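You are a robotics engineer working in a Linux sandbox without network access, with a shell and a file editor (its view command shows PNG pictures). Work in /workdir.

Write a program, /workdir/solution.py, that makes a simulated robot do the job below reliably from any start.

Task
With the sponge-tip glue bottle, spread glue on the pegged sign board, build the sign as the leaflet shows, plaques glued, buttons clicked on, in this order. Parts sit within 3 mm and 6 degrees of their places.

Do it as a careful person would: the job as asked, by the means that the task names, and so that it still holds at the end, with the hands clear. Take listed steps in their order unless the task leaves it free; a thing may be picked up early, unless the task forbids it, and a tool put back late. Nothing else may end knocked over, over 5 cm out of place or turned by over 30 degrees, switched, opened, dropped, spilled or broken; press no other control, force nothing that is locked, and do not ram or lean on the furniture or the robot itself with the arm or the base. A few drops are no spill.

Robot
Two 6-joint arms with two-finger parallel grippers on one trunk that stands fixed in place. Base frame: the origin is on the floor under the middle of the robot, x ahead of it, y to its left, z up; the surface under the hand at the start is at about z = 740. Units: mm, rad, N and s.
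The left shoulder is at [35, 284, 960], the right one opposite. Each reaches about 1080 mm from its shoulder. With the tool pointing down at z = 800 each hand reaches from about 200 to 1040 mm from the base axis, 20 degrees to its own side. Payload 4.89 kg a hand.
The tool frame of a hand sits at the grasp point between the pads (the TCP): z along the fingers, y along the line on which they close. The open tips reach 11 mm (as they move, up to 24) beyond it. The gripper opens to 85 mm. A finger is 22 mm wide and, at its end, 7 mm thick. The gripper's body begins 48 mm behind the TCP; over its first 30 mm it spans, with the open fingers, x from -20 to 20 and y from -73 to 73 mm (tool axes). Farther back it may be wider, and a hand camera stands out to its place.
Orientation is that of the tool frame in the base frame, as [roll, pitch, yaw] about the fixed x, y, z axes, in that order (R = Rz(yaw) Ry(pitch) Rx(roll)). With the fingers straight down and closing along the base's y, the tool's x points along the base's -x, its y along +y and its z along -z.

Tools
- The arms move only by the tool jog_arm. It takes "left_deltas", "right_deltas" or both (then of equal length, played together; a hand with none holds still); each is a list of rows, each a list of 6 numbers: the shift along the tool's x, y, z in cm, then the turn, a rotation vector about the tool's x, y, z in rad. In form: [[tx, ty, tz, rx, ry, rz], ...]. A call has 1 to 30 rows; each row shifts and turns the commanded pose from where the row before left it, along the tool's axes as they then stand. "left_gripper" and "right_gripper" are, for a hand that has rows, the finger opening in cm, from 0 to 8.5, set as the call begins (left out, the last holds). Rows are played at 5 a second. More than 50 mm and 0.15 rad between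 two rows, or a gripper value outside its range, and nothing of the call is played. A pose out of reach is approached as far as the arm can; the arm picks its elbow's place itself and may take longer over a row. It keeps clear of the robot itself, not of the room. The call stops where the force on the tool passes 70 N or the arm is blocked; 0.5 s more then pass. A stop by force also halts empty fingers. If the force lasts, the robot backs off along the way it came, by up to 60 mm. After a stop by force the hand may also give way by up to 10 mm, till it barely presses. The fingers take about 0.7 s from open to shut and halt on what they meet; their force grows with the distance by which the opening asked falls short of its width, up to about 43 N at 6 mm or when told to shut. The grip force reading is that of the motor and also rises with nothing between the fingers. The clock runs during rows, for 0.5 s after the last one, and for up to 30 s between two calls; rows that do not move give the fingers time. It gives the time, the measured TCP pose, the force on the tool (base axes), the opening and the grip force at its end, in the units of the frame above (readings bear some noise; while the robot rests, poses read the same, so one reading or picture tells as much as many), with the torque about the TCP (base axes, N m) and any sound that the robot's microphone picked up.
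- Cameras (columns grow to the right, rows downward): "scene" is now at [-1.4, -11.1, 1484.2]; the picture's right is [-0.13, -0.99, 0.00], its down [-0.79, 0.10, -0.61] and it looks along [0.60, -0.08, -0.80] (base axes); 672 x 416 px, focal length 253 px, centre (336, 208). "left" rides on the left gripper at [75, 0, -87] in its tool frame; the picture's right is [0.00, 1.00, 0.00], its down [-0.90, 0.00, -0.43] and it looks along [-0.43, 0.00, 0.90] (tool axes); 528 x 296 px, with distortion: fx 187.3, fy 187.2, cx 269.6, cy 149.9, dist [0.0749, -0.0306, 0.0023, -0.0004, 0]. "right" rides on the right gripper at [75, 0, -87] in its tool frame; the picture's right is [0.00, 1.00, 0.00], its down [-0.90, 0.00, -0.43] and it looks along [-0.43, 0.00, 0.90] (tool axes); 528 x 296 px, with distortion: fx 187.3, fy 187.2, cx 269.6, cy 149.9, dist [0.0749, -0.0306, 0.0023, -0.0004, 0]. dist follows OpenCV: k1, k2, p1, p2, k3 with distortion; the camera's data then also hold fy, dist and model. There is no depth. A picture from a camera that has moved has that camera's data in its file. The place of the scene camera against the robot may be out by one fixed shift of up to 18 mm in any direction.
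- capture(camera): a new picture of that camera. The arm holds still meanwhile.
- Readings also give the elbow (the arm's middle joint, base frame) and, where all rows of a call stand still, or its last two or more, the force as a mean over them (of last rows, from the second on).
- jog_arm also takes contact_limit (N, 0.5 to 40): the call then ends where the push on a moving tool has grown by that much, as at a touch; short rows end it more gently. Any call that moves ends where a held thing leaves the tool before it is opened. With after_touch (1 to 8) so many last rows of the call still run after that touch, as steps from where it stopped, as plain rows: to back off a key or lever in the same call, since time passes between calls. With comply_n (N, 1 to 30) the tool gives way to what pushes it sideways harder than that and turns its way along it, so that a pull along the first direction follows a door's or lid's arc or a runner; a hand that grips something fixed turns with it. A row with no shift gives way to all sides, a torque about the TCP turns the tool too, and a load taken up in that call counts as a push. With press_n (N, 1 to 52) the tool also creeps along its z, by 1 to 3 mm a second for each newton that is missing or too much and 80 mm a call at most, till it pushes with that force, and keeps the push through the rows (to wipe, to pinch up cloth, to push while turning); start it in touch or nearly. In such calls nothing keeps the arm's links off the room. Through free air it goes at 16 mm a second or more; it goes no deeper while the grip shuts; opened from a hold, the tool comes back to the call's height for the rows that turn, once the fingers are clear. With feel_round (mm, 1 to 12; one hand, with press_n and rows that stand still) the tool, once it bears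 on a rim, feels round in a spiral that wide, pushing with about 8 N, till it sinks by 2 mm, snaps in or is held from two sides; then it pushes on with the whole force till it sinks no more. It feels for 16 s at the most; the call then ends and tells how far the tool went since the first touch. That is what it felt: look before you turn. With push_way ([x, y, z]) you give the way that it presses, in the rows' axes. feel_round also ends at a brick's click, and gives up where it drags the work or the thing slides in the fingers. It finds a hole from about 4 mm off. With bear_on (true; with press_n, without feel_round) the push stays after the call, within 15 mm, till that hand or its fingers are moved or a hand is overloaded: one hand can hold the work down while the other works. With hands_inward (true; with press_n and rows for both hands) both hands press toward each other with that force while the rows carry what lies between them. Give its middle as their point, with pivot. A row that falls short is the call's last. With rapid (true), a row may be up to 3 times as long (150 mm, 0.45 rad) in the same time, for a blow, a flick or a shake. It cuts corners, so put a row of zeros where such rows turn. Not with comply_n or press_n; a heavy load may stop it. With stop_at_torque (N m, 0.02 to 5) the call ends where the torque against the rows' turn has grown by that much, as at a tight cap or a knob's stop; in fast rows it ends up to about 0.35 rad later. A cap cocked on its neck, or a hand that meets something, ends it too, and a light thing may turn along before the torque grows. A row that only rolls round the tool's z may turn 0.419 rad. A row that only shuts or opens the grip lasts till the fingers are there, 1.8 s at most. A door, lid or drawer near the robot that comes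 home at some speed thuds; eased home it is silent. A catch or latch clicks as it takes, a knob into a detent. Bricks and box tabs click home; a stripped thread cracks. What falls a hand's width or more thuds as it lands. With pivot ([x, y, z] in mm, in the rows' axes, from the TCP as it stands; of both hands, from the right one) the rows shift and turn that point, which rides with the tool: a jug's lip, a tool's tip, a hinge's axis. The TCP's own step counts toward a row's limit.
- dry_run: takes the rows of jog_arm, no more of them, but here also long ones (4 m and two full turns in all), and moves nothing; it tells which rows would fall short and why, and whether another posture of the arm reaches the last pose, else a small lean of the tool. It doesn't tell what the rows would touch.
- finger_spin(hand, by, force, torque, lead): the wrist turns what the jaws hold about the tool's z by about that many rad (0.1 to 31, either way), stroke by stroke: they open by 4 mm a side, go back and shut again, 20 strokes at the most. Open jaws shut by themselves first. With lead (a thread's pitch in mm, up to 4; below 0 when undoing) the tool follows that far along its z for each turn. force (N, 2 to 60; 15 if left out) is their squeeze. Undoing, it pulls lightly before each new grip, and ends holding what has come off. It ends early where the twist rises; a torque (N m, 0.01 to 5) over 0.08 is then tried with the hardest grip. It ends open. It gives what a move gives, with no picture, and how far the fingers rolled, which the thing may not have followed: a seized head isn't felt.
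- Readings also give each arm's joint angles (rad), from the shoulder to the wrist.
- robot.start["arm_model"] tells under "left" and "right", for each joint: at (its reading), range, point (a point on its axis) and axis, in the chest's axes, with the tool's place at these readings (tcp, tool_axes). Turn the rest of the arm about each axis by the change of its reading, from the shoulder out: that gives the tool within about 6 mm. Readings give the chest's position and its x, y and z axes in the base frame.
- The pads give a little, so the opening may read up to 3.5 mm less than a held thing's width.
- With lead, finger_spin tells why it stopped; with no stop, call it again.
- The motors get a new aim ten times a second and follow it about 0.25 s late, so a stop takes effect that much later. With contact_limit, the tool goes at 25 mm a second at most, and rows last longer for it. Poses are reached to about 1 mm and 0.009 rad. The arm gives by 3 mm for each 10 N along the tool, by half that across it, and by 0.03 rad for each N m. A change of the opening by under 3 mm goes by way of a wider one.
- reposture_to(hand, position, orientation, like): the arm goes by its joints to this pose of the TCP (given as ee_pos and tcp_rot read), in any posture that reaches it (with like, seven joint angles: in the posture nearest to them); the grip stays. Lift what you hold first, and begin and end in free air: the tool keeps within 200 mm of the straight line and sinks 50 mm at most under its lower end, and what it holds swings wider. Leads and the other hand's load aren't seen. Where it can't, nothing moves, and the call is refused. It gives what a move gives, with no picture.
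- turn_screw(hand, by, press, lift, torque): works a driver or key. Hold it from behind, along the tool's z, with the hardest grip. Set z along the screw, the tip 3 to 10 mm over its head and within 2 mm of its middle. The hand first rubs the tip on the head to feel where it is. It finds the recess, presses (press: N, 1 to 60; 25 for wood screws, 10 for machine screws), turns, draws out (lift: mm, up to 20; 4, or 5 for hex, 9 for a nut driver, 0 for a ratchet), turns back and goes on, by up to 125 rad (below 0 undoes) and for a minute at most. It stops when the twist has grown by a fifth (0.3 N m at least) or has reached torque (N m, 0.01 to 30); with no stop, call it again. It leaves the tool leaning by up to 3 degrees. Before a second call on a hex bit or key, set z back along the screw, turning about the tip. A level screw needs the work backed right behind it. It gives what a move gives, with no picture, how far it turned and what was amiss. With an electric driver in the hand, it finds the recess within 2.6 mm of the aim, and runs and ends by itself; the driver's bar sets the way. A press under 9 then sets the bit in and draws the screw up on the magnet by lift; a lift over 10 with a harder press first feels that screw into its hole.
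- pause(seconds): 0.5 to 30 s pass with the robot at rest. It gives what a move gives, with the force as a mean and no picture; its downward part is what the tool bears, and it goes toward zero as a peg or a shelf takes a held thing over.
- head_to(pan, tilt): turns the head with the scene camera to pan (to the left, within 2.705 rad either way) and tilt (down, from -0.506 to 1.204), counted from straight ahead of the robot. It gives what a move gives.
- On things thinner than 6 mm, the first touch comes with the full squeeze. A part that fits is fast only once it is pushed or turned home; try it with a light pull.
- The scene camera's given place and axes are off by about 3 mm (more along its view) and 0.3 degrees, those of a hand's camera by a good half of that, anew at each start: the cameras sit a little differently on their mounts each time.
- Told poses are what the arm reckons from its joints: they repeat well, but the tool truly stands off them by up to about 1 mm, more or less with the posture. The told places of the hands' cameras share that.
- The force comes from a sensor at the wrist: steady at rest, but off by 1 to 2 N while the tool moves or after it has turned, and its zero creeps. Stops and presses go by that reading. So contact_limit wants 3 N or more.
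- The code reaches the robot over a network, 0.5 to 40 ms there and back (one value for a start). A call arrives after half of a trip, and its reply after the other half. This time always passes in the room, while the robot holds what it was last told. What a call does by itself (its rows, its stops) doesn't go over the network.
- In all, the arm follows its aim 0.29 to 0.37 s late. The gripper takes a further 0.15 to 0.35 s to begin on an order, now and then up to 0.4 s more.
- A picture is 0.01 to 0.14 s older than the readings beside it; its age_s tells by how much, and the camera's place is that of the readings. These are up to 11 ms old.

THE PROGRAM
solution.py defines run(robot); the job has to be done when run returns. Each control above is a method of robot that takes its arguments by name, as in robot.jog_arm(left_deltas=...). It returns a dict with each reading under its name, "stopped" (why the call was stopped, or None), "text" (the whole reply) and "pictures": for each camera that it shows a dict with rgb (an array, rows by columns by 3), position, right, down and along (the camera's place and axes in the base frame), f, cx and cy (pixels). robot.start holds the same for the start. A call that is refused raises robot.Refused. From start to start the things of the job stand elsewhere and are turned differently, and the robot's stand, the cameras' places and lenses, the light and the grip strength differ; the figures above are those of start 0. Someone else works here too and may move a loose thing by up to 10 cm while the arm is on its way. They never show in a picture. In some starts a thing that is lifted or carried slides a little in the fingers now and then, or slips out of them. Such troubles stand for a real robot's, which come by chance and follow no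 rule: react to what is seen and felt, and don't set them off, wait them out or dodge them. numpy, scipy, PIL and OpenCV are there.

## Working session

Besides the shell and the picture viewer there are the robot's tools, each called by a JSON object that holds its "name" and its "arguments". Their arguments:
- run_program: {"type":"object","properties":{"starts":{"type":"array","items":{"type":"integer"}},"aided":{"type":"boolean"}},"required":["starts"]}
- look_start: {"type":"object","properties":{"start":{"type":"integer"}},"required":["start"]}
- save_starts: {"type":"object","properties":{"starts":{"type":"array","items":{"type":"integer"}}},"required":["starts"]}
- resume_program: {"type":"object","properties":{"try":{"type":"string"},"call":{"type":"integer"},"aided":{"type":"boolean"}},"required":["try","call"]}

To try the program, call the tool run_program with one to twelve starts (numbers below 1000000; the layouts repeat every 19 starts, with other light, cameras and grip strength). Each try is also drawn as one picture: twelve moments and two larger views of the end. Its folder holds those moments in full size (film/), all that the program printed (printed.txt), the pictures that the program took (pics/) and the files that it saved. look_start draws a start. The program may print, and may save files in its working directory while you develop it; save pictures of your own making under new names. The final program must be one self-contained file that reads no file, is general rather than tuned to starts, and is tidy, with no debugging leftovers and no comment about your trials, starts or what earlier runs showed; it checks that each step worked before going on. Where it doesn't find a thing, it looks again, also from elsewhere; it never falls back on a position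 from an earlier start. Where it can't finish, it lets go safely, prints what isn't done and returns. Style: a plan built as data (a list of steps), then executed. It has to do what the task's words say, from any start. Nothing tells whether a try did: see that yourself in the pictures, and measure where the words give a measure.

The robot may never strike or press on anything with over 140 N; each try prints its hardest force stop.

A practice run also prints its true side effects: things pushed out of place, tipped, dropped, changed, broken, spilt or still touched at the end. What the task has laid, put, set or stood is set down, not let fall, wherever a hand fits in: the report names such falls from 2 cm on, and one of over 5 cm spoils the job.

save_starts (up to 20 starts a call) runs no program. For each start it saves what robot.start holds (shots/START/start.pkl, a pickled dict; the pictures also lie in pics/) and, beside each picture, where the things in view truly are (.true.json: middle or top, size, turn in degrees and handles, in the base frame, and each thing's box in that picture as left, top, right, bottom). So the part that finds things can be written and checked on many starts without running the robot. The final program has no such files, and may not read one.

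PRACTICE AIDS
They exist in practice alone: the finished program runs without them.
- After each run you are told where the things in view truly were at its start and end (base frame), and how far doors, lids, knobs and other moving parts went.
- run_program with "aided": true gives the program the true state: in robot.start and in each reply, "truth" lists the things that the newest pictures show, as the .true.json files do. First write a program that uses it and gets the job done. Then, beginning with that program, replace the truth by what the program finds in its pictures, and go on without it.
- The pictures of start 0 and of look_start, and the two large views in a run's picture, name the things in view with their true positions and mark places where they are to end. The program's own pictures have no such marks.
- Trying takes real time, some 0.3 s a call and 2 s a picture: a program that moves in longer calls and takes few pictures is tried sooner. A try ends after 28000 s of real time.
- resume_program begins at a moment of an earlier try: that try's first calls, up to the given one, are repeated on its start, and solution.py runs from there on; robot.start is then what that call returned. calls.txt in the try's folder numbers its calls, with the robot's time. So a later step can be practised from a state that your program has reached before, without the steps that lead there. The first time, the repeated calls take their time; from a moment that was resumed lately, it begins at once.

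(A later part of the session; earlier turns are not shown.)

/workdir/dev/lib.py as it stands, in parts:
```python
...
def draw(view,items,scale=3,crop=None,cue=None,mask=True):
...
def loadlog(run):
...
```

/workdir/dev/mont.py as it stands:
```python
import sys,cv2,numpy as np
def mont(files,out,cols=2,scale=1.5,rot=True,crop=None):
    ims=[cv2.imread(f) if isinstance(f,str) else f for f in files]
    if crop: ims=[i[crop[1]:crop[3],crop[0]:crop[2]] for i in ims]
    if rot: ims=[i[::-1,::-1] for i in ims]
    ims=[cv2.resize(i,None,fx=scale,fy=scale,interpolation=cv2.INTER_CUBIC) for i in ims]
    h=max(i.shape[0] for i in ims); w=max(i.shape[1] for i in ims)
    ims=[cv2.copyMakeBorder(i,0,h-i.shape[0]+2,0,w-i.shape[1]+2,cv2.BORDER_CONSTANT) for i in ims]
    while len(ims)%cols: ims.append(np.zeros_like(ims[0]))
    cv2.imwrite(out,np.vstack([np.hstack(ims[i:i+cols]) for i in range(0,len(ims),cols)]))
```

```bash
cd /workdir; cat dev/hooks.py dev/hooks2.py dev/mkresume.py dev/lib.py dev/ed.py
```

```text
# ---- development hooks ----
import pickle, time, traceback
LOG = []
_look = Arm.look
def _look2(self):
    reply = self.robot.capture(camera=self.hand)
    v = View(reply["pictures"][self.hand], self.mount, self.pose, self.opening)
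    v.index = sum(e[0] == 'view' for e in LOG)
    c = dict(reply["pictures"][self.hand]); c['rgb'] = cv2.imencode('.png', np.asarray(c['rgb']))[1]
    LOG.append(('view', dict(c, hand=self.hand, mount=self.mount, tool=self.pose, w=self.opening, t=reply.get('t'), truth=reply.get('truth'))))
    return v
Arm.look = _look2
TRACE = []
def note(*a):
    with np.printoptions(precision=2, suppress=True, linewidth=200):
        TRACE.append(' '.join(f'{x:.2f}' if isinstance(x, (float, np.floating)) else str(x) for x in a))
_read = Arm.read
def _read2(self, reply):
    self.reply = reply
    return _read(self, reply)
Arm.read = _read2
_play = Arm.play
def _play2(self, rows, opening=None, **options):
    want = self.pose
    for r in rows: want = want @ motion(np.array(r) * [10, 10, 10, 1, 1, 1])
    try:
        return _play(self, rows, opening, **options)
    finally:
        r = self.reply; options.pop('push_way', 0)
        extra = {k: v for k, v in r.items() if not k.startswith(('left_', 'right_', 'chest', 'head', 'stopped in', 'hardest', 'stops so')) and 'joints allow' not in k and k not in ('stopped', 'text', 't', 'pictures', 'truth')}
        note('   .', r['t'], self.hand[0], len(rows), options, opening, 'at', place_of(self.pose), 'err', offset(want, self.pose) * [1, 1, 1, 1e3, 1e3, 1e3], 'F', r[self.hand + '_ft_force'], 'w', self.opening, (r['stopped'] or '')[:150].replace('the force on the tool changed by as much as was asked', 'TOUCH').split('; the commanded')[0], extra or '')
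Arm.play = _play2
def dump():
    pickle.dump(LOG, open('log.pkl', 'wb')); open('trace.txt', 'w').write('\n'.join(TRACE) + '\n')
K6 = np.array([1, 1, 1, 1e3, 1e3, 1e3])
MAXSET = 4
def wrapm(cls, name, after=None, before=None):
    f = getattr(cls, name)
    def g(self, *a, **k):
        b = before(self, *a) if before else None
        r = f(self, *a, **k)
        if after: after(self, r, b, *a)
        return r
    setattr(cls, name, g)
FITS = []
_fit = fit
def fit(*a, **k):
    r = _fit(*a, **k); FITS.append(r); return r
_identify = identify
def identify(*a, **k):
    n = len(FITS); r = _identify(*a, **k); del FITS[n:]; FITS.append(Fit(r.pose, r.score, r.seen, r.colour)); return r
def state(j): return dict(board=j.board, mounted=[(t.kind.name, t.pose) for t in j.mounted], loose=[(t.kind.name, t.pose) for t in j.loose], leaflet=j.leaflet and j.leaflet.pose, middle=j.middle)
def _sv(j, r, b, *a):
    LOG.append(('survey', dict(state(j), mats=j.mats, views=(b, nviews()))))
    note('SURVEY', b, nviews(), 'board', place_of(j.board), 'leaf', place_of(j.leaflet.pose), j.leaflet.score, '; '.join(f'{t.kind.name} {t.score:.2f}' + (f' {np.rint(place_of(t.pose))} t{np.degrees(tilt_of(t.pose)):.0f}' if t.kind in (BUTTON, BOTTLE, SNOWFLAKE) or t.score < .5 else '') for t in j.loose), 'N', len(j.loose) + len(j.mounted))
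def nviews(): return sum(e[0] == 'view' for e in LOG)
wrapm(Workplace, 'survey', _sv, lambda *a: nviews())
def _rf(j, r, b, thing, views):
    LOG.append(('refit', dict(kind=thing.kind.name, before=b[0], after=thing.pose, ok=r, views=[v.index for v in views])))
    f = FITS[b[1]:]
    note(' refit', thing.kind.name, [v.index for v in views], r, np.array([x.score for x in f]), 'col', f[0].colour, 'moved', offset(b[0], thing.pose) * K6, 'z', thing.pose[2, 3], 'tilt', np.degrees(tilt_of(f[0].pose)), np.degrees(tilt_of(thing.pose)))
wrapm(Handling, 'refit', _rf, lambda j, t, v: (t.pose, len(FITS)))
wrapm(Handling, 'best_grasp', lambda j, g, b, *a: g and note(' choose', g.arm.hand, place_of(g.thing.pose), 'merit', g.merit, 'hold', place_of(g.hold), 'w', g.width, 'tilt', 180 - np.degrees(tilt_of(g.thing.pose @ g.hold)), 'room', clearance(g.thing.pose @ g.hold, g.width, j.around(g.thing.pose, g.thing))))
def _ll(j, v, b, arm):
    LOG.append(('load', dict(state(j), kind=arm.held.kind.name, before=b[0], after=arm.held.pose, view=v.index)))
    note(' load', arm.held.kind.name, v.index, np.array([x.score for x in FITS[b[1]:]]), 'change', offset(b[0], arm.held.pose) * K6, 'loose', offset(b[0], inv(arm.pose) @ FITS[-1].pose) * K6)
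wrapm(Handling, 'look_at_load', _ll, lambda j, arm: (arm.held.pose, len(FITS)))
wrapm(Job, 'follow_board', lambda j, r, b, v: note(' board', v.index, FITS[-1].score, FITS[-1].seen, (offset(b, j.board) * K6)[[0, 1, 5]]), lambda j, v: j.board)
def _cs(j, r, b, arm, part, place):
    LOG.append(('seat', dict(state(j), view=nviews() - 1)))
    note(' seat', part.kind.name, np.array([f.score for f in FITS[-2:]]), 'by touch', offset(j.board @ place, part.pose)[:3])
wrapm(Job, 'check_seat', _cs, lambda *a: len(FITS))
class TooMany(Exception): pass
NSET = [0]
def _si(self, text):
    Exception.__init__(self, text); NSET[0] += 1
    note('SETBACK', text, 'view', nviews() - 1, np.array([f.score for f in FITS[-3:]]), [f.name for f in traceback.extract_stack()[-6:-1] if f.name != 'g'])
    if NSET[0] > MAXSET: raise TooMany(text)
Setback.__init__ = _si
_execute = execute
def execute(job, step, *a):
    global JOB
    JOB = job; note('STEP', step.text); LOG.append(('step', dict(state(job), text=step.text, glued_at=dict(job.glued_at), bottle_home=job.bottle_home, mats=job.mats, mounts={a.hand: a.mount for a in job.arms}))); r = _execute(job, step, *a); dump(); return r
_run = run
def run(robot):
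    try: _run(robot)
    except TooMany as e: print('too many setbacks', e)
    except Exception: note(traceback.format_exc()); print('crash')
    LOG.append(('end', state(JOB))); print('setbacks', NSET[0]); dump()
wrapm(Job, 'glue_share', lambda j, r, b, v, y: note(' glue', v.index, y, r))

_settle = Arm.settle
def _settle2(self, goal, points, *a):
    n = len(TRACE); _settle(self, goal, points, *a); k = len(TRACE) - n; last = TRACE[-1]; del TRACE[n:]; TRACE.append(last + f' settle x{k}')
Arm.settle = _settle2
SEEN = []
def _truth(self, v, b):
    for t in LOG[-1][1]['truth'] or ():
        c = np.array(t['centre'])
        if not any(n == t['name'] and norm(c - p) < 4 for n, p in SEEN):
            SEEN.append((t['name'], c))
            if JOB.surveys and any(w in t['name'] for w in ('glue','pegged','gingham','drilled','rail','gold','cup','stand')) and not any(norm(c[:2] - x.pose[:2, 3]) < 4 for x in JOB.loose + JOB.on_board() + [Thing(BOARD, JOB.board)] + [Thing(a.held.kind, a.pose @ a.held.pose) for a in JOB.arms if a.held]):
                note('TRUTH surprise', v.index, t['name'], c, t['yaw'], t['tilt'])
wrapm(Arm, 'look', _truth)

for _n in ('drag_out','put_aside','find_again'): wrapm(Handling,_n,None,lambda j,*a,_n=_n: note(' DO',_n))
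for _n in ('tip_over','tamp'): wrapm(Job,_n,None,lambda j,*a,_n=_n: note(' DO',_n))
wrapm(Job,'sticks',lambda j,r,b,*a: note(' sticks',r))
"""mkresume.py RUN 'step text' : writes dev/resume.py, prints the call to resume at"""
import sys,glob,pickle,base64,re,numpy as np
d=glob.glob(f'/workdir/runs/{sys.argv[1]}*')[0]; text=sys.argv[2]
L=pickle.load(open(d+'/log.pkl','rb')); T=open(d+'/trace.txt').read().split('\n')
i=[n for n,l in enumerate(T) if l.startswith('STEP') and text in l][0]
t=float([l for l in T[:i] if l.startswith('   .')][-1].split()[1])
calls=[l.split() for l in open(d+'/calls.txt')]
call=max(int(c[0]) for c in calls if c[0].isdigit() and float(c[1])<=t+.01 and c[3]!='capture')
S={'mounts':{}}
for k,e in L:
    if k=='view':
        if not np.allclose(e['mount'],np.eye(4)): S['mounts'][e['hand']]=e['mount']
    elif k in('survey','seat','step'):
        S.update(e)
        if k=='step' and text in e['text']: break
        if '009' in d and k=='seat' and len(e['mounted'])==sum(l.startswith(' seat') for l in T[:i]): break
n=int(re.search(r'start(\d+)',d).group(1))
S['arm_model']=pickle.load(open(f'/workdir/shots/{n%19}/start.pkl','rb'))['arm_model']; S['text']=T[i][5:]
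open('/workdir/dev/resume.py','w').write(f'''
import base64
STATE=pickle.loads(base64.b64decode({base64.b64encode(pickle.dumps(S))!r}))
_init=Job.__init__
def _init2(j,robot):
    robot.start['arm_model']=STATE['arm_model']; _init(j,robot); K={{k.name:k for k in LOOSE_KINDS}}
    j.board,j.middle,j.mats=STATE['board'],STATE['middle'],STATE['mats']; j.leaflet=Thing(LEAFLET,STATE['leaflet']); j.surveys=1
    j.loose=[Thing(K[n],p) for n,p in STATE['loose']]; j.mounted=[Thing(K[n],p) for n,p in STATE['mounted']]
    for p in j.mounted: j.sign+=p.kind.shape.placed(p.pose)
    for a in j.arms: a.mount=STATE['mounts'][a.hand]
    j.left.wall=j.middle[1]+600; j.glued_at=STATE.get('glued_at',j.glued_at); j.bottle_home=STATE.get('bottle_home')
Job.__init__=_init2
_plan=make_plan
def make_plan():
    p=_plan(); return p[[s.text for s in p].index(STATE['text']):]
''')
print(d.split('/')[-1],'call',call,S['text'],len(S['mounted']),len(S['loose']))
import glob,sys,pickle,json,time
sys.path.insert(0,'/workdir/dev')
_src=''.join(open(f).read() for f in sorted(glob.glob('/workdir/src/[0-9]*.py')))
import os
open(f'/tmp/sol{os.getpid()}','w').write(_src); os.system(f'cp /tmp/sol{os.getpid()} /workdir/dev/.s{os.getpid()}; mv /workdir/dev/.s{os.getpid()} /workdir/dev/sol.py')
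from sol import *
import sol
from mont import mont
np.set_printoptions(precision=2,suppress=True,linewidth=170)
def mkview(c,mount=np.eye(4)):
    T=shift(*c['p']); T[:3,:3]=c['R']; return View(c,mount,T,c['w'])
def truth(s): return json.load(open(f'/workdir/shots/{s%19}/pics/000_scene.true.json'))['things']
def draw(view,items,scale=3,crop=None,cue=None,mask=True):
    im=np.clip(view.image[:,:,::-1]*185,0,255) if cue is None else np.dstack([np.clip(view.cue(cue),0,1)*255]*3)
    im=np.ascontiguousarray(im.astype(np.uint8))
    if mask: im[view.clear<.5,0]=np.maximum(im[view.clear<.5,0],90)
    im=cv2.resize(im,None,fx=scale,fy=scale,interpolation=cv2.INTER_CUBIC); allp=[]
    for shape,pose in items:
        e,b=shape.seen_from(apply(inv(pose),place_of(view.camera)))
        px=(view.project(apply(pose,e['at']))+.5)*scale-.5; allp.append(px)
        for p,bb in zip(np.rint(px).astype(int),b):
            if 0<=p[0]<im.shape[1] and 0<=p[1]<im.shape[0]: im[p[1]:p[1]+1+(scale>4),p[0]:p[0]+1+(scale>4)]=(255,255,0) if bb else (255,0,255)
    if crop:
        c=np.vstack(allp[:1]).mean(0); im=cv2.getRectSubPix(im,crop,tuple(map(float,np.clip(np.rint(c),0,[im.shape[1]-1,im.shape[0]-1]))))
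    return im
from u import load
def fileview(f,w=85,mount=np.eye(4)):
    c=load(f); v=View(c); C=shift(*CAMERA_IN_TOOL); C[:3,:3]=np.array([[0,1,0],[-.903,0,-.4297],[-.4297,0,.903]]).T
    return View(c,mount,v.told@inv(C),w)
from scipy.optimize import least_squares
def fitdims(make,q0,obs,names,sp=(5,5,5,.05,.05,.05),iters=4,reach=(3,2,1.5,1.5),qs=3.):
    """obs: list of (views,pose); shape params fitted with frozen sample counts"""
    q=np.array(q0,float); counts=[]; orig=sol.spaced; state={'i':None}
    def sp_(a,b,s):
        a,b=np.asarray(a,float),np.asarray(b,float)
        if state['i'] is None: n=max(1,round(norm(b-a)/s)); counts.append(n)
        else: n=counts[state['i']]; state['i']+=1
        return a+np.outer((np.arange(n)+.5)/n,b-a),norm(b-a)/n
    sol.spaced=sp_; make(q)
    def mk(q): state['i']=0; return make(q)
    poses=[p for _,p in obs]; n=len(q)
    for it in range(iters):
        sh=mk(q); J=np.array([(mk(q+.01*e).edges['at']-sh.edges['at'])/.01 for e in np.eye(n)])
        from scipy.spatial import cKDTree
        tree=cKDTree(np.c_[sh.edges['at'],sh.edges['along']]); S=[]
        for k,(vs,_) in enumerate(obs):
            for v in vs:
                s=Sighting(v,sh,poses[k],None)
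                if len(s.edges)>3: s.match(inv(v.camera)@poses[k],reach[min(it,len(reach)-1)]); S.append((s,k,tree.query(np.c_[s.edges['at'],s.edges['along']])[1],s.edges['at'].copy(),inv(v.camera)))
        def res(z):
            o=[];P=[nudged(p,z[n+6*k:n+6*k+6]*[1,1,1,.01,.01,.01]) for k,p in enumerate(poses)]
            for s,k,i,b,C in S:
                s.edges['at']=b+np.tensordot(z[:n],J[:,i],1); o.append(s.misses(C@P[k])*np.sqrt(s.weights))
            return np.r_[np.concatenate(o),(q+z[:n]-q0)/qs*.2,np.concatenate([offset(o_[1],p)/sp*.2 for o_,p in zip(obs,P)])]
        z=least_squares(res,np.zeros(n+6*len(obs)),loss='soft_l1',f_scale=.25,max_nfev=15).x
        r=res(z); q=q+z[:n]; poses=[nudged(p,z[n+6*k:n+6*k+6]*[1,1,1,.01,.01,.01]) for k,p in enumerate(poses)]
    sh=mk(q); sol.spaced=orig
    print(' '.join(f'{a}={b:.2f}' for a,b in zip(names.split(),q)),'med %.2f'%np.median(np.abs(r[r!=0])))
    return q,sh,poses
def loadlog(run):
    d=glob.glob(f'/workdir/runs/{run}')[0]; L=pickle.load(open(d+'/log.pkl','rb')); V=[]; M={}
    for k,c in L:
        if k=='view' and not np.allclose(c['mount'],np.eye(4)): M[c['hand']]=c['mount']
    class Lazy(list):
        def __getitem__(s,i):
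            if isinstance(i,slice): return [s[j] for j in range(*i.indices(len(s)))]
            c=list.__getitem__(s,i)
            if isinstance(c,dict):
                v=View(dict(c,rgb=cv2.imdecode(c['rgb'],1)),M.get(c['hand'],np.eye(4)),c['tool'],c['w']); v.c=c; v.index=i; s[i]=c=v
            return c
    return Lazy([c for k,c in L if k=='view']),[e for e in L if e[0]!='view']
def mkjob(s,e):
    class R: start=pickle.load(open(f'/workdir/shots/{s%19}/start.pkl','rb'))
    j=Job(R); K={k.name:k for k in LOOSE_KINDS}
    j.board,j.middle,j.mats=e['board'],e['middle'],e['mats']; j.leaflet=Thing(LEAFLET,e['leaflet']); j.left.wall=j.middle[1]+600
    j.loose=[Thing(K[n],p) for n,p in e['loose']]; j.mounted=[Thing(K[n],p) for n,p in e['mounted']]; return j
def sub(f,a,b,n=1):
    import glob
    f=glob.glob(f'/workdir/src/{f}*')[0]; s=open(f).read(); assert s.count(a)>=1,('missing',a); assert n!=1 or s.count(a)==1,('many',a); open(f,'w').write(s.replace(a,b))
def cut(f,a,b,new):
    """replace from start of a up to (not including) b"""
    import glob
    f=glob.glob(f'/workdir/src/{f}*')[0]; s=open(f).read(); i=s.index(a); j=s.index(b,i+len(a)) if b else len(s); open(f,'w').write(s[:i]+new+s[j:])
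```

```bash
cd /workdir; awk '/^STEP put on long rail 1/{p=1} p' runs/019_start18/trace.txt | cut -c1-260 | head -70
```

```text
STEP put on long rail 1 of 2
 choose right [ 495.19 -355.61  755.48] merit 7.89 hold [ 0.   52.   28.25] w 16 tilt 0.33 room 43.23
   . 700.60 r 9 {'rapid': True} 85.00 at [ 439.3 -300.3  878. ] err [-0.95  0.17 -0.57  3.61 -4.33 -0.84] F [-0.1, -1.5, -1.9] w 85.10  
   . 701.90 r 3 {'rapid': True} 85.00 at [ 440.8 -410.9  880.3] err [ 0.52 -0.43  1.16 -3.4   3.66  1.36] F [0.4, -0.8, -2.0] w 85.10  
 refit long rail [113, 114] True [0.56 0.53 0.6  0.58 0.71] col 0.70 moved [ 1.23  0.1   0.7   5.21 -2.55 -0.27] z 756.17 tilt 0.27 0.01
 choose right [ 496.43 -355.51  756.17] merit 7.91 hold [ 0.   52.   28.25] w 16 tilt 0.01 room 44.36
   . 703.90 r 5 {'rapid': True} 30.00 at [ 444.6 -354.7  802. ] err [ 0.18  0.81 -0.71 -3.6   0.21  1.61] F [0.1, -0.9, -0.9] w 29.70  
 refit long rail [113, 114, 115] True [0.53 0.5  0.38 0.46 0.59] col 0.66 moved [ 0.09 -0.08  0.    0.02  0.07  0.16] z 756.17 tilt 0.24 0.01
   . 705.80 r 6 {} None at [ 444.5 -355.9  798.3] err [-0.02 -0.3   0.3   5.57 -1.85 -0.54] F [0.1, -1.5, -1.6] w 29.70   settle x1
   . 707.10 r 4 {'contact_limit': 6} None at [ 444.5 -355.8  784.3] err [-0.    0.1  -0.12  0.    0.   -0.  ] F [0.2, -0.2, 0.2] w 29.70  
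   . 708.40 r 1 {} 0 at [ 444.4 -355.8  784.4] err [-0.1  0.   0.1  0.   0.  -0. ] F [0.0, -0.7, 0.1] w 16.10  
   . 709.40 r 2 {} None at [ 444.6 -355.8  794.3] err [ 0.2  0.  -0.1  0.   0.  -0. ] F [0.3, 0.4, -1.0] w 16.10  
   . 713.40 r 17 {'rapid': True} None at [439.6  32.3 833.7] err [ 0.8   0.26 -0.54 -1.59  2.   -3.48] F [0.2, -0.1, -0.3] w 16.10  
 load long rail 116 [0.7  0.71] change [ 0.31 -0.46  0.02 -0.1   0.41 -3.81] loose [ 0.4  -0.41  2.06  0.21 12.96 -4.09]
 board 116 0.64 0.56 [-0.02 -0.3  -0.92]
   . 724.20 r 2 {} None at [439.9  32.4 822.6] err [ 0.75 -0.05 -0.15 -3.51 -2.58 -6.75] F [-0.4, 0.0, -0.7] w 16.10   settle x9
   . 725.60 r 14 {'contact_limit': 8} None at [439.3  32.4 819.7] err [-0.6  -0.   30.1  -0.02 -2.   -2.  ] F [-0.5, -0.1, 0.4] w 16.10 stopped in row 4 (right hand): TOUCH 
   . 727.40 r 6 {'rapid': True} None at [438.8  32.1 834.2] err [-0.35 -0.35 -0.05  1.69  0.4   1.44] F [0.3, -0.1, -0.5] w 16.10  
 load long rail 117 [0.76 0.75] change [ 0.05 -0.03  0.02  0.    0.47  2.06] loose [ 0.17  0.07  2.08  0.73 11.93  1.43]
 board 117 0.64 0.57 [ 0.1  -0.   -0.55]
   . 738.20 r 2 {} None at [438.6  31.8 822.6] err [-0.73 -0.59 -0.15 -1.51 -6.12 -4.27] F [0.4, -0.6, -0.9] w 16.10   settle x9
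   . 740.50 r 14 {'contact_limit': 8} None at [437.7  32.1 807.2] err [-0.9   0.3  17.6   0.99 -2.    0.01] F [-2.9, 1.4, -0.8] w 16.10 stopped in row 9 (right hand): TOUCH 
   . 742.30 r 6 {'press_n': 12} None at [437.8  32.2 805.9] err [ 0.1  0.1 -1.3  0.   0.   0. ] F [-5.1, -1.1, 10.3] w 16.10  
   . 744.10 r 1 {} 22.10 at [437.8  32.1 805.9] err [ 0.  -0.1  0.   0.   0.   0. ] F [0.2, 0.1, 0.9] w 22.40  
   . 745.30 r 3 {} None at [439.3  31.8 837.2] err [ 1.5 -0.3 -3.7  0.   0.   0. ] F [-0.1, 0.7, -0.1] w 22.40  
 DO tamp
 choose left [491.05  31.88 763.91] merit 4.21 hold [ 0.    0.   34.02] w 0 tilt 0.00 room 10.98
   . 748.50 r 12 {'rapid': True} None at [ 482.9 -362.8 1291.1] err [ 3.1   2.2   1.   -3.6   1.99  3.6 ] F [-0.7, 0.8, 0.2] w 22.40  
   . 751.60 l 12 {'rapid': True} 0 at [489.9  31.1 836.7] err [-1.15 -0.78  0.77 -0.59 -2.   -0.82] F [-1.1, -0.5, -1.5] w 0.00  
   . 753.40 l 6 {} None at [491.3  32.3 827.6] err [ 0.25  0.42 -0.33 -0.41 -0.    2.18] F [-0.7, -0.5, -1.4] w 0.00   settle x1
   . 755.10 l 12 {'contact_limit': 6} None at [491.   31.9 816.3] err [-0.3 -0.4 21.7  0.   0.  -0. ] F [0.0, -0.2, 1.1] w 0.00 stopped in row 6 (left hand): TOUCH 
   . 756.90 l 6 {'press_n': 18.0} None at [490.7  31.6 816. ] err [-0.3  -0.3  -0.3  -0.16 -7.   -0.  ] F [-2.5, 1.6, 15.3] w 0.00  
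SETBACK the long rail doesn't go home view 117 [0.75 0.64 0.64] ['execute', 'execute', 'mount', 'tamp']
   . 758.50 l 5 {} None at [491.2  32.1 872.4] err [ 0.5   0.5  -7.6   2.15  9.01  0.01] F [-0.1, 0.3, -0.4] w 0.00  
   . 759.50 l 2 {} None at [491.   31.3 879.7] err [ 0.3  -0.3  -0.3   2.19  0.01  0.02] F [0.0, 0.4, -0.4] w 0.00  
   . 761.00 l 4 {'rapid': True} 85.00 at [671.4  10.6 892.2] err [-0.26 -0.31 -0.36 -1.51  4.26 -6.36] F [-0.7, -0.3, -0.3] w 85.10  
   . 763.10 l 7 {'rapid': True} 85.00 at [440.7 250.1 891.8] err [-0.96 -0.81 -0.76 -0.11 -3.35  5.86] F [-0.6, -0.4, 0.0] w 85.10  
   . 764.60 l 4 {'rapid': True} 85.00 at [513.1 416.5 892.7] err [ 0.64  0.58  0.14 -4.4  -1.01 -1.37] F [-0.8, -0.4, -0.3] w 85.10  
   . 766.40 l 5 {'rapid': True} 85.00 at [661.5 240.  891.3] err [-0.16 -0.91 -1.26  0.83 -1.6  -3.14] F [-0.9, 0.1, -0.4] w 85.10  
   . 768.00 l 5 {'rapid': True} 85.00 at [771.4 411.4 892.9] err [-0.26  0.49  0.34  2.25  3.33  0.27] F [-0.5, -0.8, -0.7] w 85.10  
   . 770.70 l 9 {'rapid': True} None at [ 479.2  364.4 1289.3] err [-0.6  -0.6  -0.8   1.59 -2.    1.59] F [0.0, 0.1, -0.7] w 85.10  
   . 773.20 r 9 {'rapid': True} 85.00 at [471.9 -89.9 892.8] err [ 0.24  0.24  0.24 -0.01 -1.14 -0.2 ] F [0.6, 1.8, 0.9] w 85.10  
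   . 774.80 r 5 {'rapid': True} 85.00 at [ 441.5 -330.8  893.1] err [-0.16 -0.66  0.54  2.75 -1.92 -1.95] F [0.7, 1.6, 0.7] w 85.10  
   . 776.50 r 5 {'rapid': True} 85.00 at [ 512.2 -520.2  892. ] err [ 0.54 -0.06 -0.56 -1.3   1.57  4.73] F [0.4, 1.6, 0.6] w 85.10  
   . 778.20 r 5 {'rapid': True} 85.00 at [ 662.  -319.9  892.2] err [ 0.34  0.24 -0.36 -7.48  2.77 -2.47] F [0.9, 1.5, 0.1] w 85.10  
   . 779.90 r 5 {'rapid': True} 85.00 at [ 772.  -491.   892.3] err [ 0.34 -0.86 -0.26  3.44  0.74 -1.64] F [0.5, 1.4, 0.1] w 85.10  
SURVEY 118 128 board [490.87 -39.64 753.91] leaf [711.94 -39.64 741.51] 0.80 long rail 0.70; long rail 0.52; bottle stand 0.65; glue bottle 0.32 [ 371. -266.  795.] t1; button 0.72 [ 435. -218.  753.] t2; button 0.67 [ 390. -236.  753.] t2; button 0.64 [ 592. 
 DO tamp
 choose left [490.42  32.36 763.91] merit 4.21 hold [ 0.    0.   34.02] w 0 tilt 0.00 room 10.98
   . 800.90 r 9 {'rapid': True} None at [ 478.8 -365.9 1289.5] err [-1.   -0.9  -0.6  -0.59 -5.   -0.41] F [0.0, -0.1, 0.1] w 85.10  
   . 804.00 l 12 {'rapid': True} 0 at [489.4  31.7 836.8] err [-1.02 -0.66  0.87 -1.59 -0.01 -2.55] F [0.0, 0.2, -0.2] w 0.00  
   . 806.80 l 2 {} None at [490.2  31.9 827.9] err [-0.22 -0.46 -0.03 -1.59 -0.01  0.45] F [0.3, 0.0, -0.2] w 0.00   settle x2
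   . 808.70 l 12 {'contact_limit': 6} None at [490.   32.1 816. ] err [-0.2  0.2 21.1  0.   0.  -0. ] F [-0.3, -0.4, 1.0] w 0.00 stopped in row 7 (left hand): TOUCH 
   . 810.60 l 6 {'press_n': 18.0} None at [489.8  31.9 815.5] err [-0.2  -0.2  -0.5   1.05 -6.99  0.  ] F [-5.0, 2.2, 19.1] w 0.00  
SETBACK the long rail doesn't go home view 127 [0.41 0.3  0.47] ['execute', 'execute', 'mount', 'tamp']
   . 812.20 l 5 {} None at [490.3  31.9 872.3] err [ 0.5  -0.   -7.7   2.12  9.02  2.01] F [-0.1, 0.3, -1.0] w 0.00  
   . 813.20 l 2 {} None at [490.3  31.9 879.9] err [ 0.5 -0.  -0.1  0.  -0.   2. ] F [-0.2, 0.3, -0.7] w 0.00  
   . 814.60 l 4 {'rapid': True} 85.00 at [591.  -80.  892.8] err [-0.66  0.14  0.24 -1.92  2.37 -2.2 ] F [-1.4, 0.1, -1.6] w 85.10  
   . 816.70 l 7 {'rapid': True} 85.00 at [361.5 160.  892.7] err [-0.16  0.14  0.14  1.08 -5.11  1.14] F [-1.3, -0.8, -1.3] w 85.10  
   . 818.20 l 4 {'rapid': True} 85.00 at [443.8 327.3 892.6] err [ 0.61 -0.38  0.04  2.49  2.49 -5.64] F [-1.3, -0.5, -1.5] w 85.10  
   . 819.90 l 5 {'rapid': True} 85.00 at [582.5 149.7 893.1] err [ 0.84 -0.16  0.54 -2.26  3.32  2.73] F [-1.5, 0.3, -1.4] w 85.10  
   . 821.70 l 5 {'rapid': True} 85.00 at [691.8 320.5 893. ] err [ 0.14  0.64  0.44 -2.75  1.91  3.14] F [-1.4, -0.6, -1.3] w 85.10  
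   . 824.00 l 8 {'rapid': True} None at [ 476.7  364.3 1288.6] err [ -3.1   -0.7   -1.5    3.57 -10.01  -4.57] F [0.1, -0.4, -0.3] w 85.10  
   . 826.60 r 10 {'rapid': True} 85.00 at [391.2   1.7 892.8] err [-0.46  0.79  0.24  2.74  1.92  5.86] F [0.6, -0.4, -1.0] w 85.10  
   . 828.30 r 5 {'rapid': True} 85.00 at [ 359.9 -238.7  893.2] err [-1.76  0.39  0.64  0.83 -1.6  -8.14] F [0.2, 0.6, -0.9] w 85.10  
   . 830.00 r 5 {'rapid': True} 85.00 at [ 432.5 -428.8  892.6] err [ 0.84  0.29  0.04 -1.79 -0.16 -1.05] F [0.3, 0.3, -1.1] w 85.10  
   . 831.80 r 5 {'rapid': True} 85.00 at [ 581.2 -228.6  892.6] err [-0.46  0.49  0.04 -1.79 -0.16  2.95] F [0.6, -0.1, -0.2] w 85.10  
   . 833.40 r 5 {'rapid': True} 85.00 at [ 692.3 -399.9  891.8] err [ 0.64 -0.81 -0.76  2.27  1.04  1.86] F [0.1, 0.2, -0.8] w 85.10  
SURVEY 128 138 board [490.89 -39.47 753.91] leaf [711.94 -39.64 741.51] 0.80 long rail 0.85; long rail 0.72; bottle stand 0.71; button 0.73 [ 434. -218.  752.] t0; button 0.72 [ 592. -395.  753.] t1; button 0.67 [ 317. -190.  747.] t91; button 0.54 [ 392. -236
   . 856.90 r 8 {'rapid': True} 85.00 at [430.6 -38.4 892.4] err [-1.03  1.21 -0.16 -0.56 -1.   -3.39] F [0.5, 0.6, 0.7] w 85.10  
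```

```bash
cd /workdir; cat > /tmp/a.py <<'E'
import sys; sys.path.insert(0,'/workdir/dev')
from lib import *
V,L=loadlog('019_start18')
for i in (116,117,118,123):
    for t in V[i].c['truth']:
        if 'rail' in t['name'] or 'pegged' in t['name']: print(i,t['name'],t['centre'],t['yaw'],t['tilt'])
ims=[draw(V[i],[],2,mask=False) for i in (116,118,123,133)]
mont(ims,'v/a.png',2,1)
E
rm -f v/a.png; python3 /tmp/a.py; for s in 13 17; do echo == $s; awk '/^STEP put on long rail 1/{p=1} p' runs/019_start$s/trace.txt | grep -v "rapid.*85.00" | cut -c1-220 | head -60; done
```

```text
116 pegged sign board [490.0, -39.0, 761.0] -90.0 0
116 long frame rail [491.0, 32.0, 805.0] -90.0 1
116 short frame rail [638.0, -39.0, 764.0] 90.0 0
116 long frame rail [595.0, -507.0, 750.0] 83.0 0
116 short frame rail [343.0, -40.0, 764.0] 90.0 0
117 pegged sign board [490.0, -39.0, 761.0] -90.0 0
117 long frame rail [490.0, 32.0, 806.0] -90.0 0
117 short frame rail [638.0, -39.0, 764.0] 90.0 0
117 long frame rail [595.0, -507.0, 750.0] 83.0 0
117 short frame rail [343.0, -40.0, 764.0] 90.0 0
118 pegged sign board [490.0, -39.0, 761.0] -90.0 0
118 long frame rail [490.0, 32.0, 781.0] -90.0 5
118 short frame rail [638.0, -39.0, 764.0] 90.0 0
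118 long frame rail [595.0, -507.0, 750.0] 83.0 0
118 short frame rail [343.0, -40.0, 764.0] 90.0 0
123 pegged sign board [490.0, -39.0, 761.0] -90.0 0
123 long frame rail [490.0, 32.0, 781.0] -90.0 5
123 short frame rail [638.0, -39.0, 764.0] 90.0 0
123 long frame rail [595.0, -507.0, 750.0] 83.0 0
123 short frame rail [343.0, -40.0, 764.0] 90.0 0
== 13
STEP put on long rail 1 of 2
 choose right [ 445.7  -304.24  755.55] merit 8.03 hold [ 0.   52.   28.25] w 16 tilt 0.30 room 43.22
 refit long rail [108, 109] True [0.66 0.54 0.64 0.64 0.64] col 0.71 moved [ 0.03 -0.13 -0.6  -3.3   2.46  0.34] z 754.96 tilt 0.12 0.12
 choose right [ 445.73 -304.37  754.96] merit 8.03 hold [ 0.   52.   28.25] w 16 tilt 0.12 room 42.63
   . 679.10 r 5 {'rapid': True} 30.00 at [ 394.  -304.4  801.1] err [ 0.32  0.12 -0.33  1.18 -1.04 -6.71] F [1.9, -2.9, 0.9] w 30.00  
 refit long rail [108, 109, 110] True [0.59 0.51 0.47 0.45 0.65] col 0.69 moved [-0.02 -0.03 -0.01 -1.86 -0.18 -0.51] z 754.95 tilt 0.19 0.19
   . 681.00 r 6 {} None at [ 394.1 -304.8  797.7] err [ 0.45 -0.33  0.6   3.05 -1.84  5.99] F [2.1, -2.2, 1.8] w 30.00   settle x1
   . 682.50 r 4 {'contact_limit': 6} None at [ 392.8 -304.6  782.9] err [-1.3   0.2  -0.19  0.   -0.    2.  ] F [0.2, 0.1, -0.4] w 30.00  
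   . 683.70 r 1 {} 0 at [ 392.9 -304.6  782.8] err [ 0.1  0.  -0.1 -0.   0.  -2. ] F [0.4, 0.0, -0.6] w 16.00  
   . 684.70 r 2 {} None at [ 392.8 -304.6  792.1] err [-0.1   0.   -0.7  -0.02  2.    2.  ] F [0.0, 0.1, -1.7] w 16.00  
   . 688.80 r 17 {'rapid': True} None at [368.8  77.  833.1] err [ 2.04  0.04 -1.27 -6.46 -2.41 -5.01] F [0.1, 0.0, -1.2] w 16.00  
 load long rail 111 [0.76 0.77] change [ 0.36  0.31 -0.03  0.03  1.    1.38] loose [ 0.19  0.28 -0.28  4.17  6.57  1.19]
 board 111 0.68 0.58 [ 0.58 -0.44 -2.29]
   . 697.80 r 2 {} None at [368.   76.3 822. ] err [ 0.16  0.   -0.78  3.62 -0.77 -2.09] F [-0.3, -0.1, -2.1] w 16.00   settle x7
   . 699.20 r 14 {'contact_limit': 8} None at [367.2  76.7 817.5] err [-0.8   0.4  28.5   0.06 -1.    0.  ] F [-1.1, 0.6, 1.3] w 16.00 stopped in row 4 (right hand): TOUCH 
   . 701.00 r 6 {'rapid': True} None at [368.7  76.1 834.4] err [ 0.86 -0.2   0.12 -4.67  0.71 -2.09] F [0.5, 0.6, 0.5] w 16.00  
 load long rail 112 [0.72 0.72] change [ 0.26  0.17 -0.02  0.02  0.56 -2.48] loose [ 0.05  0.13 -0.58 -0.15  5.05 -2.45]
 board 112 0.69 0.58 [-0.08 -0.02 -0.2 ]
   . 707.10 r 2 {} None at [368.   76.3 823. ] err [-0.02  0.03  0.27 -5.48 -2.78  1.58] F [0.2, -0.2, 0.1] w 16.00   settle x5
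   . 710.50 r 14 {'contact_limit': 8} None at [367.7  75.9 790.6] err [-0.3 -0.4  0.6 -0.  -0.  -2. ] F [-4.6, -1.3, 3.7] w 16.00  
   . 712.40 r 6 {'press_n': 12} None at [367.7  76.  790.6] err [ 0.   0.1  0.   0.  -0.  -0. ] F [-5.9, -2.3, 10.8] w 16.00  
   . 714.00 r 1 {} 22.00 at [367.7  75.9 790.6] err [ 0.  -0.1  0.   0.  -0.  -0. ] F [-0.4, -0.4, 0.3] w 22.00  
   . 715.20 r 3 {} None at [368.6  76.1 821.6] err [ 0.9  0.2 -4.   0.  -0.  -0. ] F [0.1, 0.3, -0.7] w 22.00  
 board 113 0.61 0.64 [ 0.2   0.33 -0.41]
 seat long rail [0.71 0.82] by touch [-0.47 -0.78 -1.51]
STEP put on long rail 2 of 2
 choose right [ 471.81 -487.38  748.27] merit 8.18 hold [ 0.   52.   28.25] w 16 tilt 0.36 room 37.71
 refit long rail [114, 115] True [0.9  0.79 0.84 0.85 0.82] col 0.76 moved [-0.44  0.85  1.04  7.13  0.51  3.3 ] z 749.31 tilt 0.07 0.07
 choose right [ 471.37 -486.54  749.31] merit 8.19 hold [ 0.   52.   28.25] w 16 tilt 0.07 room 37.84
   . 723.90 r 7 {'rapid': True} 30.00 at [ 419.3 -483.   795.6] err [-0.18  0.63 -0.32  2.72 -1.12 -1.26] F [0.1, 0.3, 0.7] w 29.60  
 refit long rail [114, 115, 116] True [0.83 0.77 0.73 0.72 0.78] col 0.76 moved [ 0.04  0.06  1.21 -0.89 -1.03  0.35] z 750.52 tilt 0.21 0.01
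   . 725.90 r 6 {} None at [ 419.1 -483.3  791.4] err [-0.39  0.26 -0.2  -6.56  0.49 -1.61] F [0.5, -0.5, 0.5] w 29.60   settle x1
   . 727.30 r 4 {'contact_limit': 6} None at [ 419.1 -483.8  779.3] err [ 0.   -0.5   0.53  1.   -0.06  0.  ] F [-0.2, 0.6, 0.3] w 29.60  
   . 728.50 r 1 {} 0 at [ 419.  -483.7  779.3] err [-0.1   0.1   0.   -0.12 -2.    0.  ] F [-0.1, 0.6, 0.0] w 16.00  
   . 729.50 r 2 {} None at [ 418.9 -483.7  788.7] err [-0.1   0.   -0.6   0.12  2.   -0.  ] F [-0.5, 1.0, -1.4] w 16.00  
   . 733.60 r 17 {'rapid': True} None at [377.5 -67.3 836.6] err [ 0.7  -0.6   1.41  5.47  2.32 -6.1 ] F [-0.6, 0.3, -0.3] w 16.00  
 load long rail 117 [0.76 0.76] change [ 0.51  0.58  0.05 -0.   -0.08 -0.93] loose [ 0.77  0.53  2.28 -6.34  5.8  -0.79]
 board 117 0.66 0.59 [-0.5   0.12  3.45]
   . 744.70 r 2 {} None at [376.9 -67.1 824. ] err [-0.21  0.15  0.26 -5.44 -2.44  4.38] F [-0.7, 1.2, -1.5] w 16.00   settle x9
   . 747.00 r 14 {'contact_limit': 8} None at [375.2 -67.  807.6] err [-1.7   0.1  16.6   2.    0.14  0.  ] F [-3.2, -0.7, -2.4] w 16.00 stopped in row 9 (right hand): TOUCH 
   . 748.90 r 6 {'press_n': 12} None at [375.5 -67.3 806.4] err [ 0.3  -0.3  -1.2  -2.13  1.86 -0.  ] F [-6.4, -1.4, 9.1] w 16.00  
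   . 750.50 r 1 {} 22.00 at [375.4 -67.4 806.3] err [-0.1 -0.1 -0.1  0.  -0.   0. ] F [-0.5, -0.3, 0.5] w 22.00  
   . 751.70 r 3 {} None at [376.6 -67.4 838.2] err [ 1.2  0.  -3.1  0.  -0.   0. ] F [-0.3, -0.6, -0.2] w 22.00  
 DO tamp
 choose right [428.88 -63.34 764.31] merit 4.28 hold [ 0.    0.   34.02] w 0 tilt 0.00 room 10.98
   . 753.70 r 6 {'rapid': True} 0 at [428.3 -63.1 836.3] err [-0.58  0.24 -0.02  0.34  4.03 -5.55] F [0.2, -0.5, 0.8] w 0.00  
   . 755.50 r 6 {} None at [429.3 -63.4 828.7] err [ 0.42 -0.06  0.38 -1.25 -5.1   6.45] F [-0.1, -0.6, 0.9] w 0.00   settle x1
   . 757.50 r 12 {'contact_limit': 6} None at [429.3 -63.1 815.9] err [-0.    0.3  20.2   0.14 -1.99 -0.  ] F [0.2, 0.1, 1.6] w 0.00 stopped in row 7 (right hand): TOUCH 
   . 759.30 r 6 {'press_n': 18.0} None at [429.2 -62.8 815.3] err [-0.1   0.3  -0.6   2.68 -6.83  0.02] F [-4.5, 0.2, 16.5] w 0.00  
SETBACK the long rail doesn't go home view 117 [0.76 0.66 0.66] ['execute', 'execute', 'mount', 'tamp']
   . 761.00 r 5 {} None at [429.7 -63.9 873.3] err [ 0.5  -1.1  -6.7  -1.83  8.89 -0.01] F [-0.6, 0.2, -0.6] w 0.00  
   . 762.00 r 2 {} None at [429.7 -63.1 879.9] err [ 0.5  -0.3  -0.1   7.98  0.57  0.11] F [-0.8, 0.2, -0.7] w 0.00  
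   . 772.80 r 9 {'rapid': True} None at [ 479.4 -364.8 1290.4] err [-0.6   0.1   0.3   1.59 -6.   -1.59] F [0.1, 0.2, -0.5] w 84.80  
SURVEY 118 128 board [424.46   8.04 754.31] leaf [668.01  30.29 742.53] 0.82 long rail 0.53; bottle stand 0.58; glue bottle 0.46 [ 458. -208.  794.] t0; button 0.79 [637.  63. 746.] t89; button 0.71 [ 434. -418.  746.] t
 DO tamp
 choose right [428.99 -63.82 764.31] merit 4.28 hold [ 0.    0.   34.02] w 0 tilt 0.00 room 10.98
   . 805.20 l 9 {'rapid': True} None at [ 480.7  363.2 1290.6] err [ 0.7  -1.9   0.5   0.59  0.    3.59] F [4.8, 0.7, -3.5] w 84.80  
   . 808.10 r 11 {'rapid': True} 0 at [427.1 -64.2 836.4] err [-1.89 -0.38  0.08 -2.02  6.89 -3.4 ] F [-0.6, 0.8, -0.2] w 0.00  
   . 810.00 r 6 {} None at [429.2 -63.7 828.9] err [ 0.21  0.12  0.58  5.71 -1.63  6.6 ] F [-0.6, 0.0, -0.6] w 0.00   settle x1
   . 811.80 r 12 {'contact_limit': 6} None at [429.3 -63.3 815.7] err [ 0.1  0.4 19.8 -0.  -0.  -0. ] F [-0.2, 0.1, 1.4] w 0.00 stopped in row 7 (right hand): TOUCH 
== 17
STEP put on long rail 1 of 2
 choose right [ 421.44 -406.26  755.47] merit 7.73 hold [ -0.   -52.    28.25] w 16 tilt 0.96 room 12.92
 refit long rail [114, 115] True [0.65 0.65 0.68 0.68 0.62] col 0.65 moved [-0.44  0.2   0.75 15.51  6.17  0.01] z 756.21 tilt 0.54 0.00
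 choose right [ 421.   -406.06  756.21] merit 7.76 hold [ -0.   -52.    28.25] w 16 tilt 0.00 room 12.93
   . 699.20 r 5 {'rapid': True} 28.93 at [ 473.  -398.5  803.6] err [ 0.44  0.8   0.76  3.85 -1.58 -0.37] F [-5.2, -5.1, -4.4] w 29.20  
 refit long rail [114, 115, 116] True [0.66 0.66 0.68 0.68 0.62] col 0.64 moved [ 0.06 -0.04  0.    0.01 -0.04 -0.29] z 756.22 tilt 0.15 0.00
   . 701.10 r 6 {} None at [ 472.9 -399.4  799.1] err [ 0.28 -0.04 -0.5  -5.27 -2.74  2.91] F [-5.0, -4.7, -4.5] w 29.20   settle x1
   . 702.60 r 4 {'contact_limit': 6} None at [ 472.9 -399.6  783.9] err [-0.   -0.2  -0.57  0.    0.    0.  ] F [-0.1, -0.1, 0.2] w 29.20  
   . 704.00 r 1 {} 0 at [ 473.  -399.6  784. ] err [0.1 0.  0.1 0.  0.  0. ] F [0.4, 0.0, 1.1] w 16.00  
   . 705.10 r 2 {} None at [ 472.9 -399.6  794.3] err [-0.1 -0.   0.3  0.   0.   0. ] F [0.2, -0.1, -1.0] w 16.00  
   . 709.40 r 18 {'rapid': True} None at [334.7  28.1 835.1] err [ 1.5   0.68  1.5   3.66  3.94 -3.52] F [3.2, 2.7, 2.2] w 16.00  
 load long rail 117 [0.7  0.72] change [ 0.43 -0.36  0.   -0.05  0.11  0.99] loose [ 0.47 -0.57  0.54  1.21  1.79  2.72]
 board 117 0.67 0.57 [-0.21  0.06 -0.51]
   . 720.70 r 2 {} None at [334.   27.9 821.5] err [ 0.54  0.09 -0.6   6.62 -1.96  5.01] F [3.0, 2.7, 1.9] w 16.00   settle x9
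   . 724.40 r 14 {'contact_limit': 8} None at [333.2  27.9 791.9] err [-0.8   0.    3.4   0.04  4.   -2.  ] F [0.4, 0.0, 0.7] w 16.00 stopped in row 14 (right hand): TOUCH 
   . 726.20 r 6 {'press_n': 12} None at [333.2  28.1 791.8] err [-0.    0.2  -0.1  -2.01 -0.98  0.  ] F [-1.2, -1.2, 8.8] w 16.00  
   . 727.90 r 1 {} 22.00 at [333.2  28.  791.8] err [ 0.   -0.1   0.    2.01  0.98 -0.  ] F [0.2, -0.3, 0.2] w 21.80  
   . 729.10 r 3 {} None at [333.   28.1 822.3] err [-0.2  0.1 -4.5 -0.  -0.   0. ] F [-0.1, 0.3, 0.2] w 21.80  
 board 118 0.62 0.62 [0.08 0.03 1.17]
 seat long rail [0.63 0.86] by touch [-0.29  0.55  0.14]
STEP put on long rail 2 of 2
 choose left [ 395.95 -355.27  756.09] merit 7.54 hold [ 0.   52.   28.25] w 16 tilt 0.07 room 60.00
   . 734.40 r 14 {'rapid': True} None at [ 481.6 -364.  1290.3] err [ 1.7   1.    0.4   0.6   2.   -3.59] F [0.1, 0.7, -0.4] w 21.80  
 refit long rail [119, 120] True [0.41 0.39 0.39 0.36 0.74] col 0.79 moved [ 0.11  0.91  0.12 -0.82 -0.99  1.54] z 756.21 tilt 0.54 0.01
 choose left [ 396.06 -354.36  756.21] merit 7.54 hold [ 0.   52.   28.25] w 16 tilt 0.01 room 60.00
   . 741.30 l 5 {'rapid': True} 30.00 at [ 344.9 -354.7  802.7] err [ 0.84 -0.22 -0.04  0.59 -1.85 -4.94] F [-1.2, -3.5, 2.3] w 29.60  
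 refit long rail [119, 120, 121] True [0.4  0.39 0.34 0.43 0.53] col 0.70 moved [-0.1  -0.08 -0.    0.01  0.    1.53] z 756.20 tilt 0.77 0.01
   . 743.20 l 6 {} None at [ 343.8 -354.7  798.6] err [-0.16 -0.06 -0.1   0.41 -1.85  3.72] F [-0.4, -3.2, 2.5] w 29.60   settle x1
   . 744.70 l 4 {'contact_limit': 6} None at [ 344.  -354.5  784.8] err [ 0.2   0.2   0.35 -0.    0.    0.  ] F [0.0, 0.4, 0.8] w 29.60  
   . 746.20 l 1 {} 0 at [ 344.1 -354.5  784.9] err [ 0.1  0.   0.1 -0.   0.   0. ] F [0.1, 0.4, 0.9] w 16.00  
   . 747.20 l 2 {} None at [ 343.8 -354.5  794.1] err [-0.3 -0.  -0.8 -0.   0.   0. ] F [-0.6, -0.2, -1.0] w 16.00  
   . 750.50 l 13 {'rapid': True} None at [ 332.6 -116.5  835. ] err [ 0.91  0.02  0.28  0.71  6.99 -6.18] F [-0.2, -0.4, -1.3] w 16.00  
 load long rail 122 [0.72 0.78] change [-0.18 -0.4   0.05  0.02 -0.32  1.89] loose [ 0.07 -0.41  3.1  -2.28 15.82  2.24]
 board 122 0.51 0.58 [-0.2   1.44  3.16]
   . 760.70 l 2 {} None at [ 332.  -115.   823.3] err [ 0.45 -0.05  0.01  1.6   3.67 -0.24] F [-0.6, 0.5, 0.0] w 16.00   settle x8
   . 763.60 l 14 {'contact_limit': 8} None at [ 331.  -115.7  801. ] err [-1.   -0.7  10.7  -2.25 -6.98 -2.  ] F [-3.1, -1.7, -3.2] w 16.00 stopped in row 12 (left hand): TOUCH 
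   . 765.50 l 6 {'press_n': 12} None at [ 331.1 -115.8  799.5] err [ 0.1  -0.1  -1.5  -1.    0.01 -0.  ] F [-6.0, -0.2, 11.8] w 16.00  
   . 767.60 l 1 {} 22.00 at [ 331.  -115.8  799.5] err [-0.1  0.   0.   0.  -0.   0. ] F [-0.7, -0.2, 0.3] w 21.80  
   . 768.80 l 3 {} None at [ 332.7 -115.1  829.4] err [ 1.7  0.7 -5.1  0.  -0.   0. ] F [0.5, 0.0, -1.0] w 21.80  
 DO tamp
 choose right [ 383.52 -115.79  763.92] merit 4.34 hold [ 0.    0.   34.02] w 0 tilt 0.00 room 10.98
   . 772.50 l 14 {'rapid': True} None at [ 481.3  365.7 1288.7] err [ 1.4   0.7  -1.2  -0.59  0.   -3.59] F [0.0, -0.2, -0.4] w 21.80  
   . 775.40 r 11 {'rapid': True} 0 at [ 383.3 -116.6  836.3] err [-0.22 -0.81  0.36 -1.55  4.02 -2.34] F [0.4, 0.1, 0.1] w 0.00  
   . 777.30 r 6 {} None at [ 383.8 -115.6  827.7] err [ 0.28  0.19 -0.24 -3.63 -4.98  6.65] F [0.9, 0.4, 0.2] w 0.00   settle x1
   . 779.60 r 12 {'contact_limit': 6} None at [ 383.8 -115.6  809.1] err [ 0.   0.  14.4 -0.   0.  -0. ] F [-0.1, 0.2, 0.7] w 0.00 stopped in row 9 (right hand): TOUCH 
   . 781.50 r 6 {'press_n': 18.0} None at [ 383.7 -115.4  808.6] err [-0.1   0.2  -0.5   1.97 -7.01  0.02] F [-5.3, -2.0, 19.1] w 0.00  
SETBACK the long rail doesn't go home view 122 [0.78 0.51 0.51] ['execute', 'execute', 'mount', 'tamp']
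   . 783.10 r 5 {} None at [ 384.3 -115.8  873. ] err [ 0.6  -0.4  -7.    0.07  9.   -9.  ] F [-0.4, -0.1, -0.7] w 0.00  
   . 784.20 r 2 {} None at [ 384.3 -115.9  880.1] err [ 0.6 -0.5  0.1  0.  -0.   0. ] F [-0.5, -0.3, -0.5] w 0.00  
SURVEY 123 133 board [384.95 -44.59 753.92] leaf [611.11 -37.67 735.08] 0.75 long rail 0.49 [ 385. -117.  766.] t2; bottle stand 0.71; glue bottle 0.40 [ 287. -182.  796.] t0; button 0.73 [ 607. -272.  745.] t90; button 
 DO tamp
 choose right [ 384.1  -116.58  763.92] merit 4.34 hold [ 0.    0.   34.02] w 0 tilt 0.00 room 10.98
   . 831.40 r 11 {'rapid': True} 0 at [ 384.  -115.5  836.7] err [-0.1   1.08  0.76  3.65  3.95 -2.77] F [-0.4, -0.1, -0.1] w 0.00  
   . 833.30 r 6 {} None at [ 383.9 -116.2  827.8] err [-0.2   0.38 -0.14 -7.56  3.09 -0.76] F [-0.2, -0.1, -0.5] w 0.00   settle x1
   . 835.60 r 12 {'contact_limit': 6} None at [ 384.4 -116.1  809.1] err [ 0.5  0.1 14.3 -0.  -0.   0. ] F [-0.2, 0.0, -0.2] w 0.00 stopped in row 9 (right hand): TOUCH 
   . 837.50 r 6 {'press_n': 18.0} None at [ 384.4 -116.1  797.8] err [  0.     0.   -11.3    3.96  -3.05   0.99] F [-3.5, -2.8, 17.2] w 0.00  
   . 838.70 r 3 {} None at [ 384.  -117.   826.8] err [-0.4 -0.9 -6.  -0.  -0.   0. ] F [-0.1, 0.0, -0.2] w 0.00  
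 board 133 0.64 0.59 [-0.39 -0.56 -0.53]
 seat long rail [0.79 0.95] by touch [0.43 0.56 0.  ]
STEP put on button 1 of 4
```

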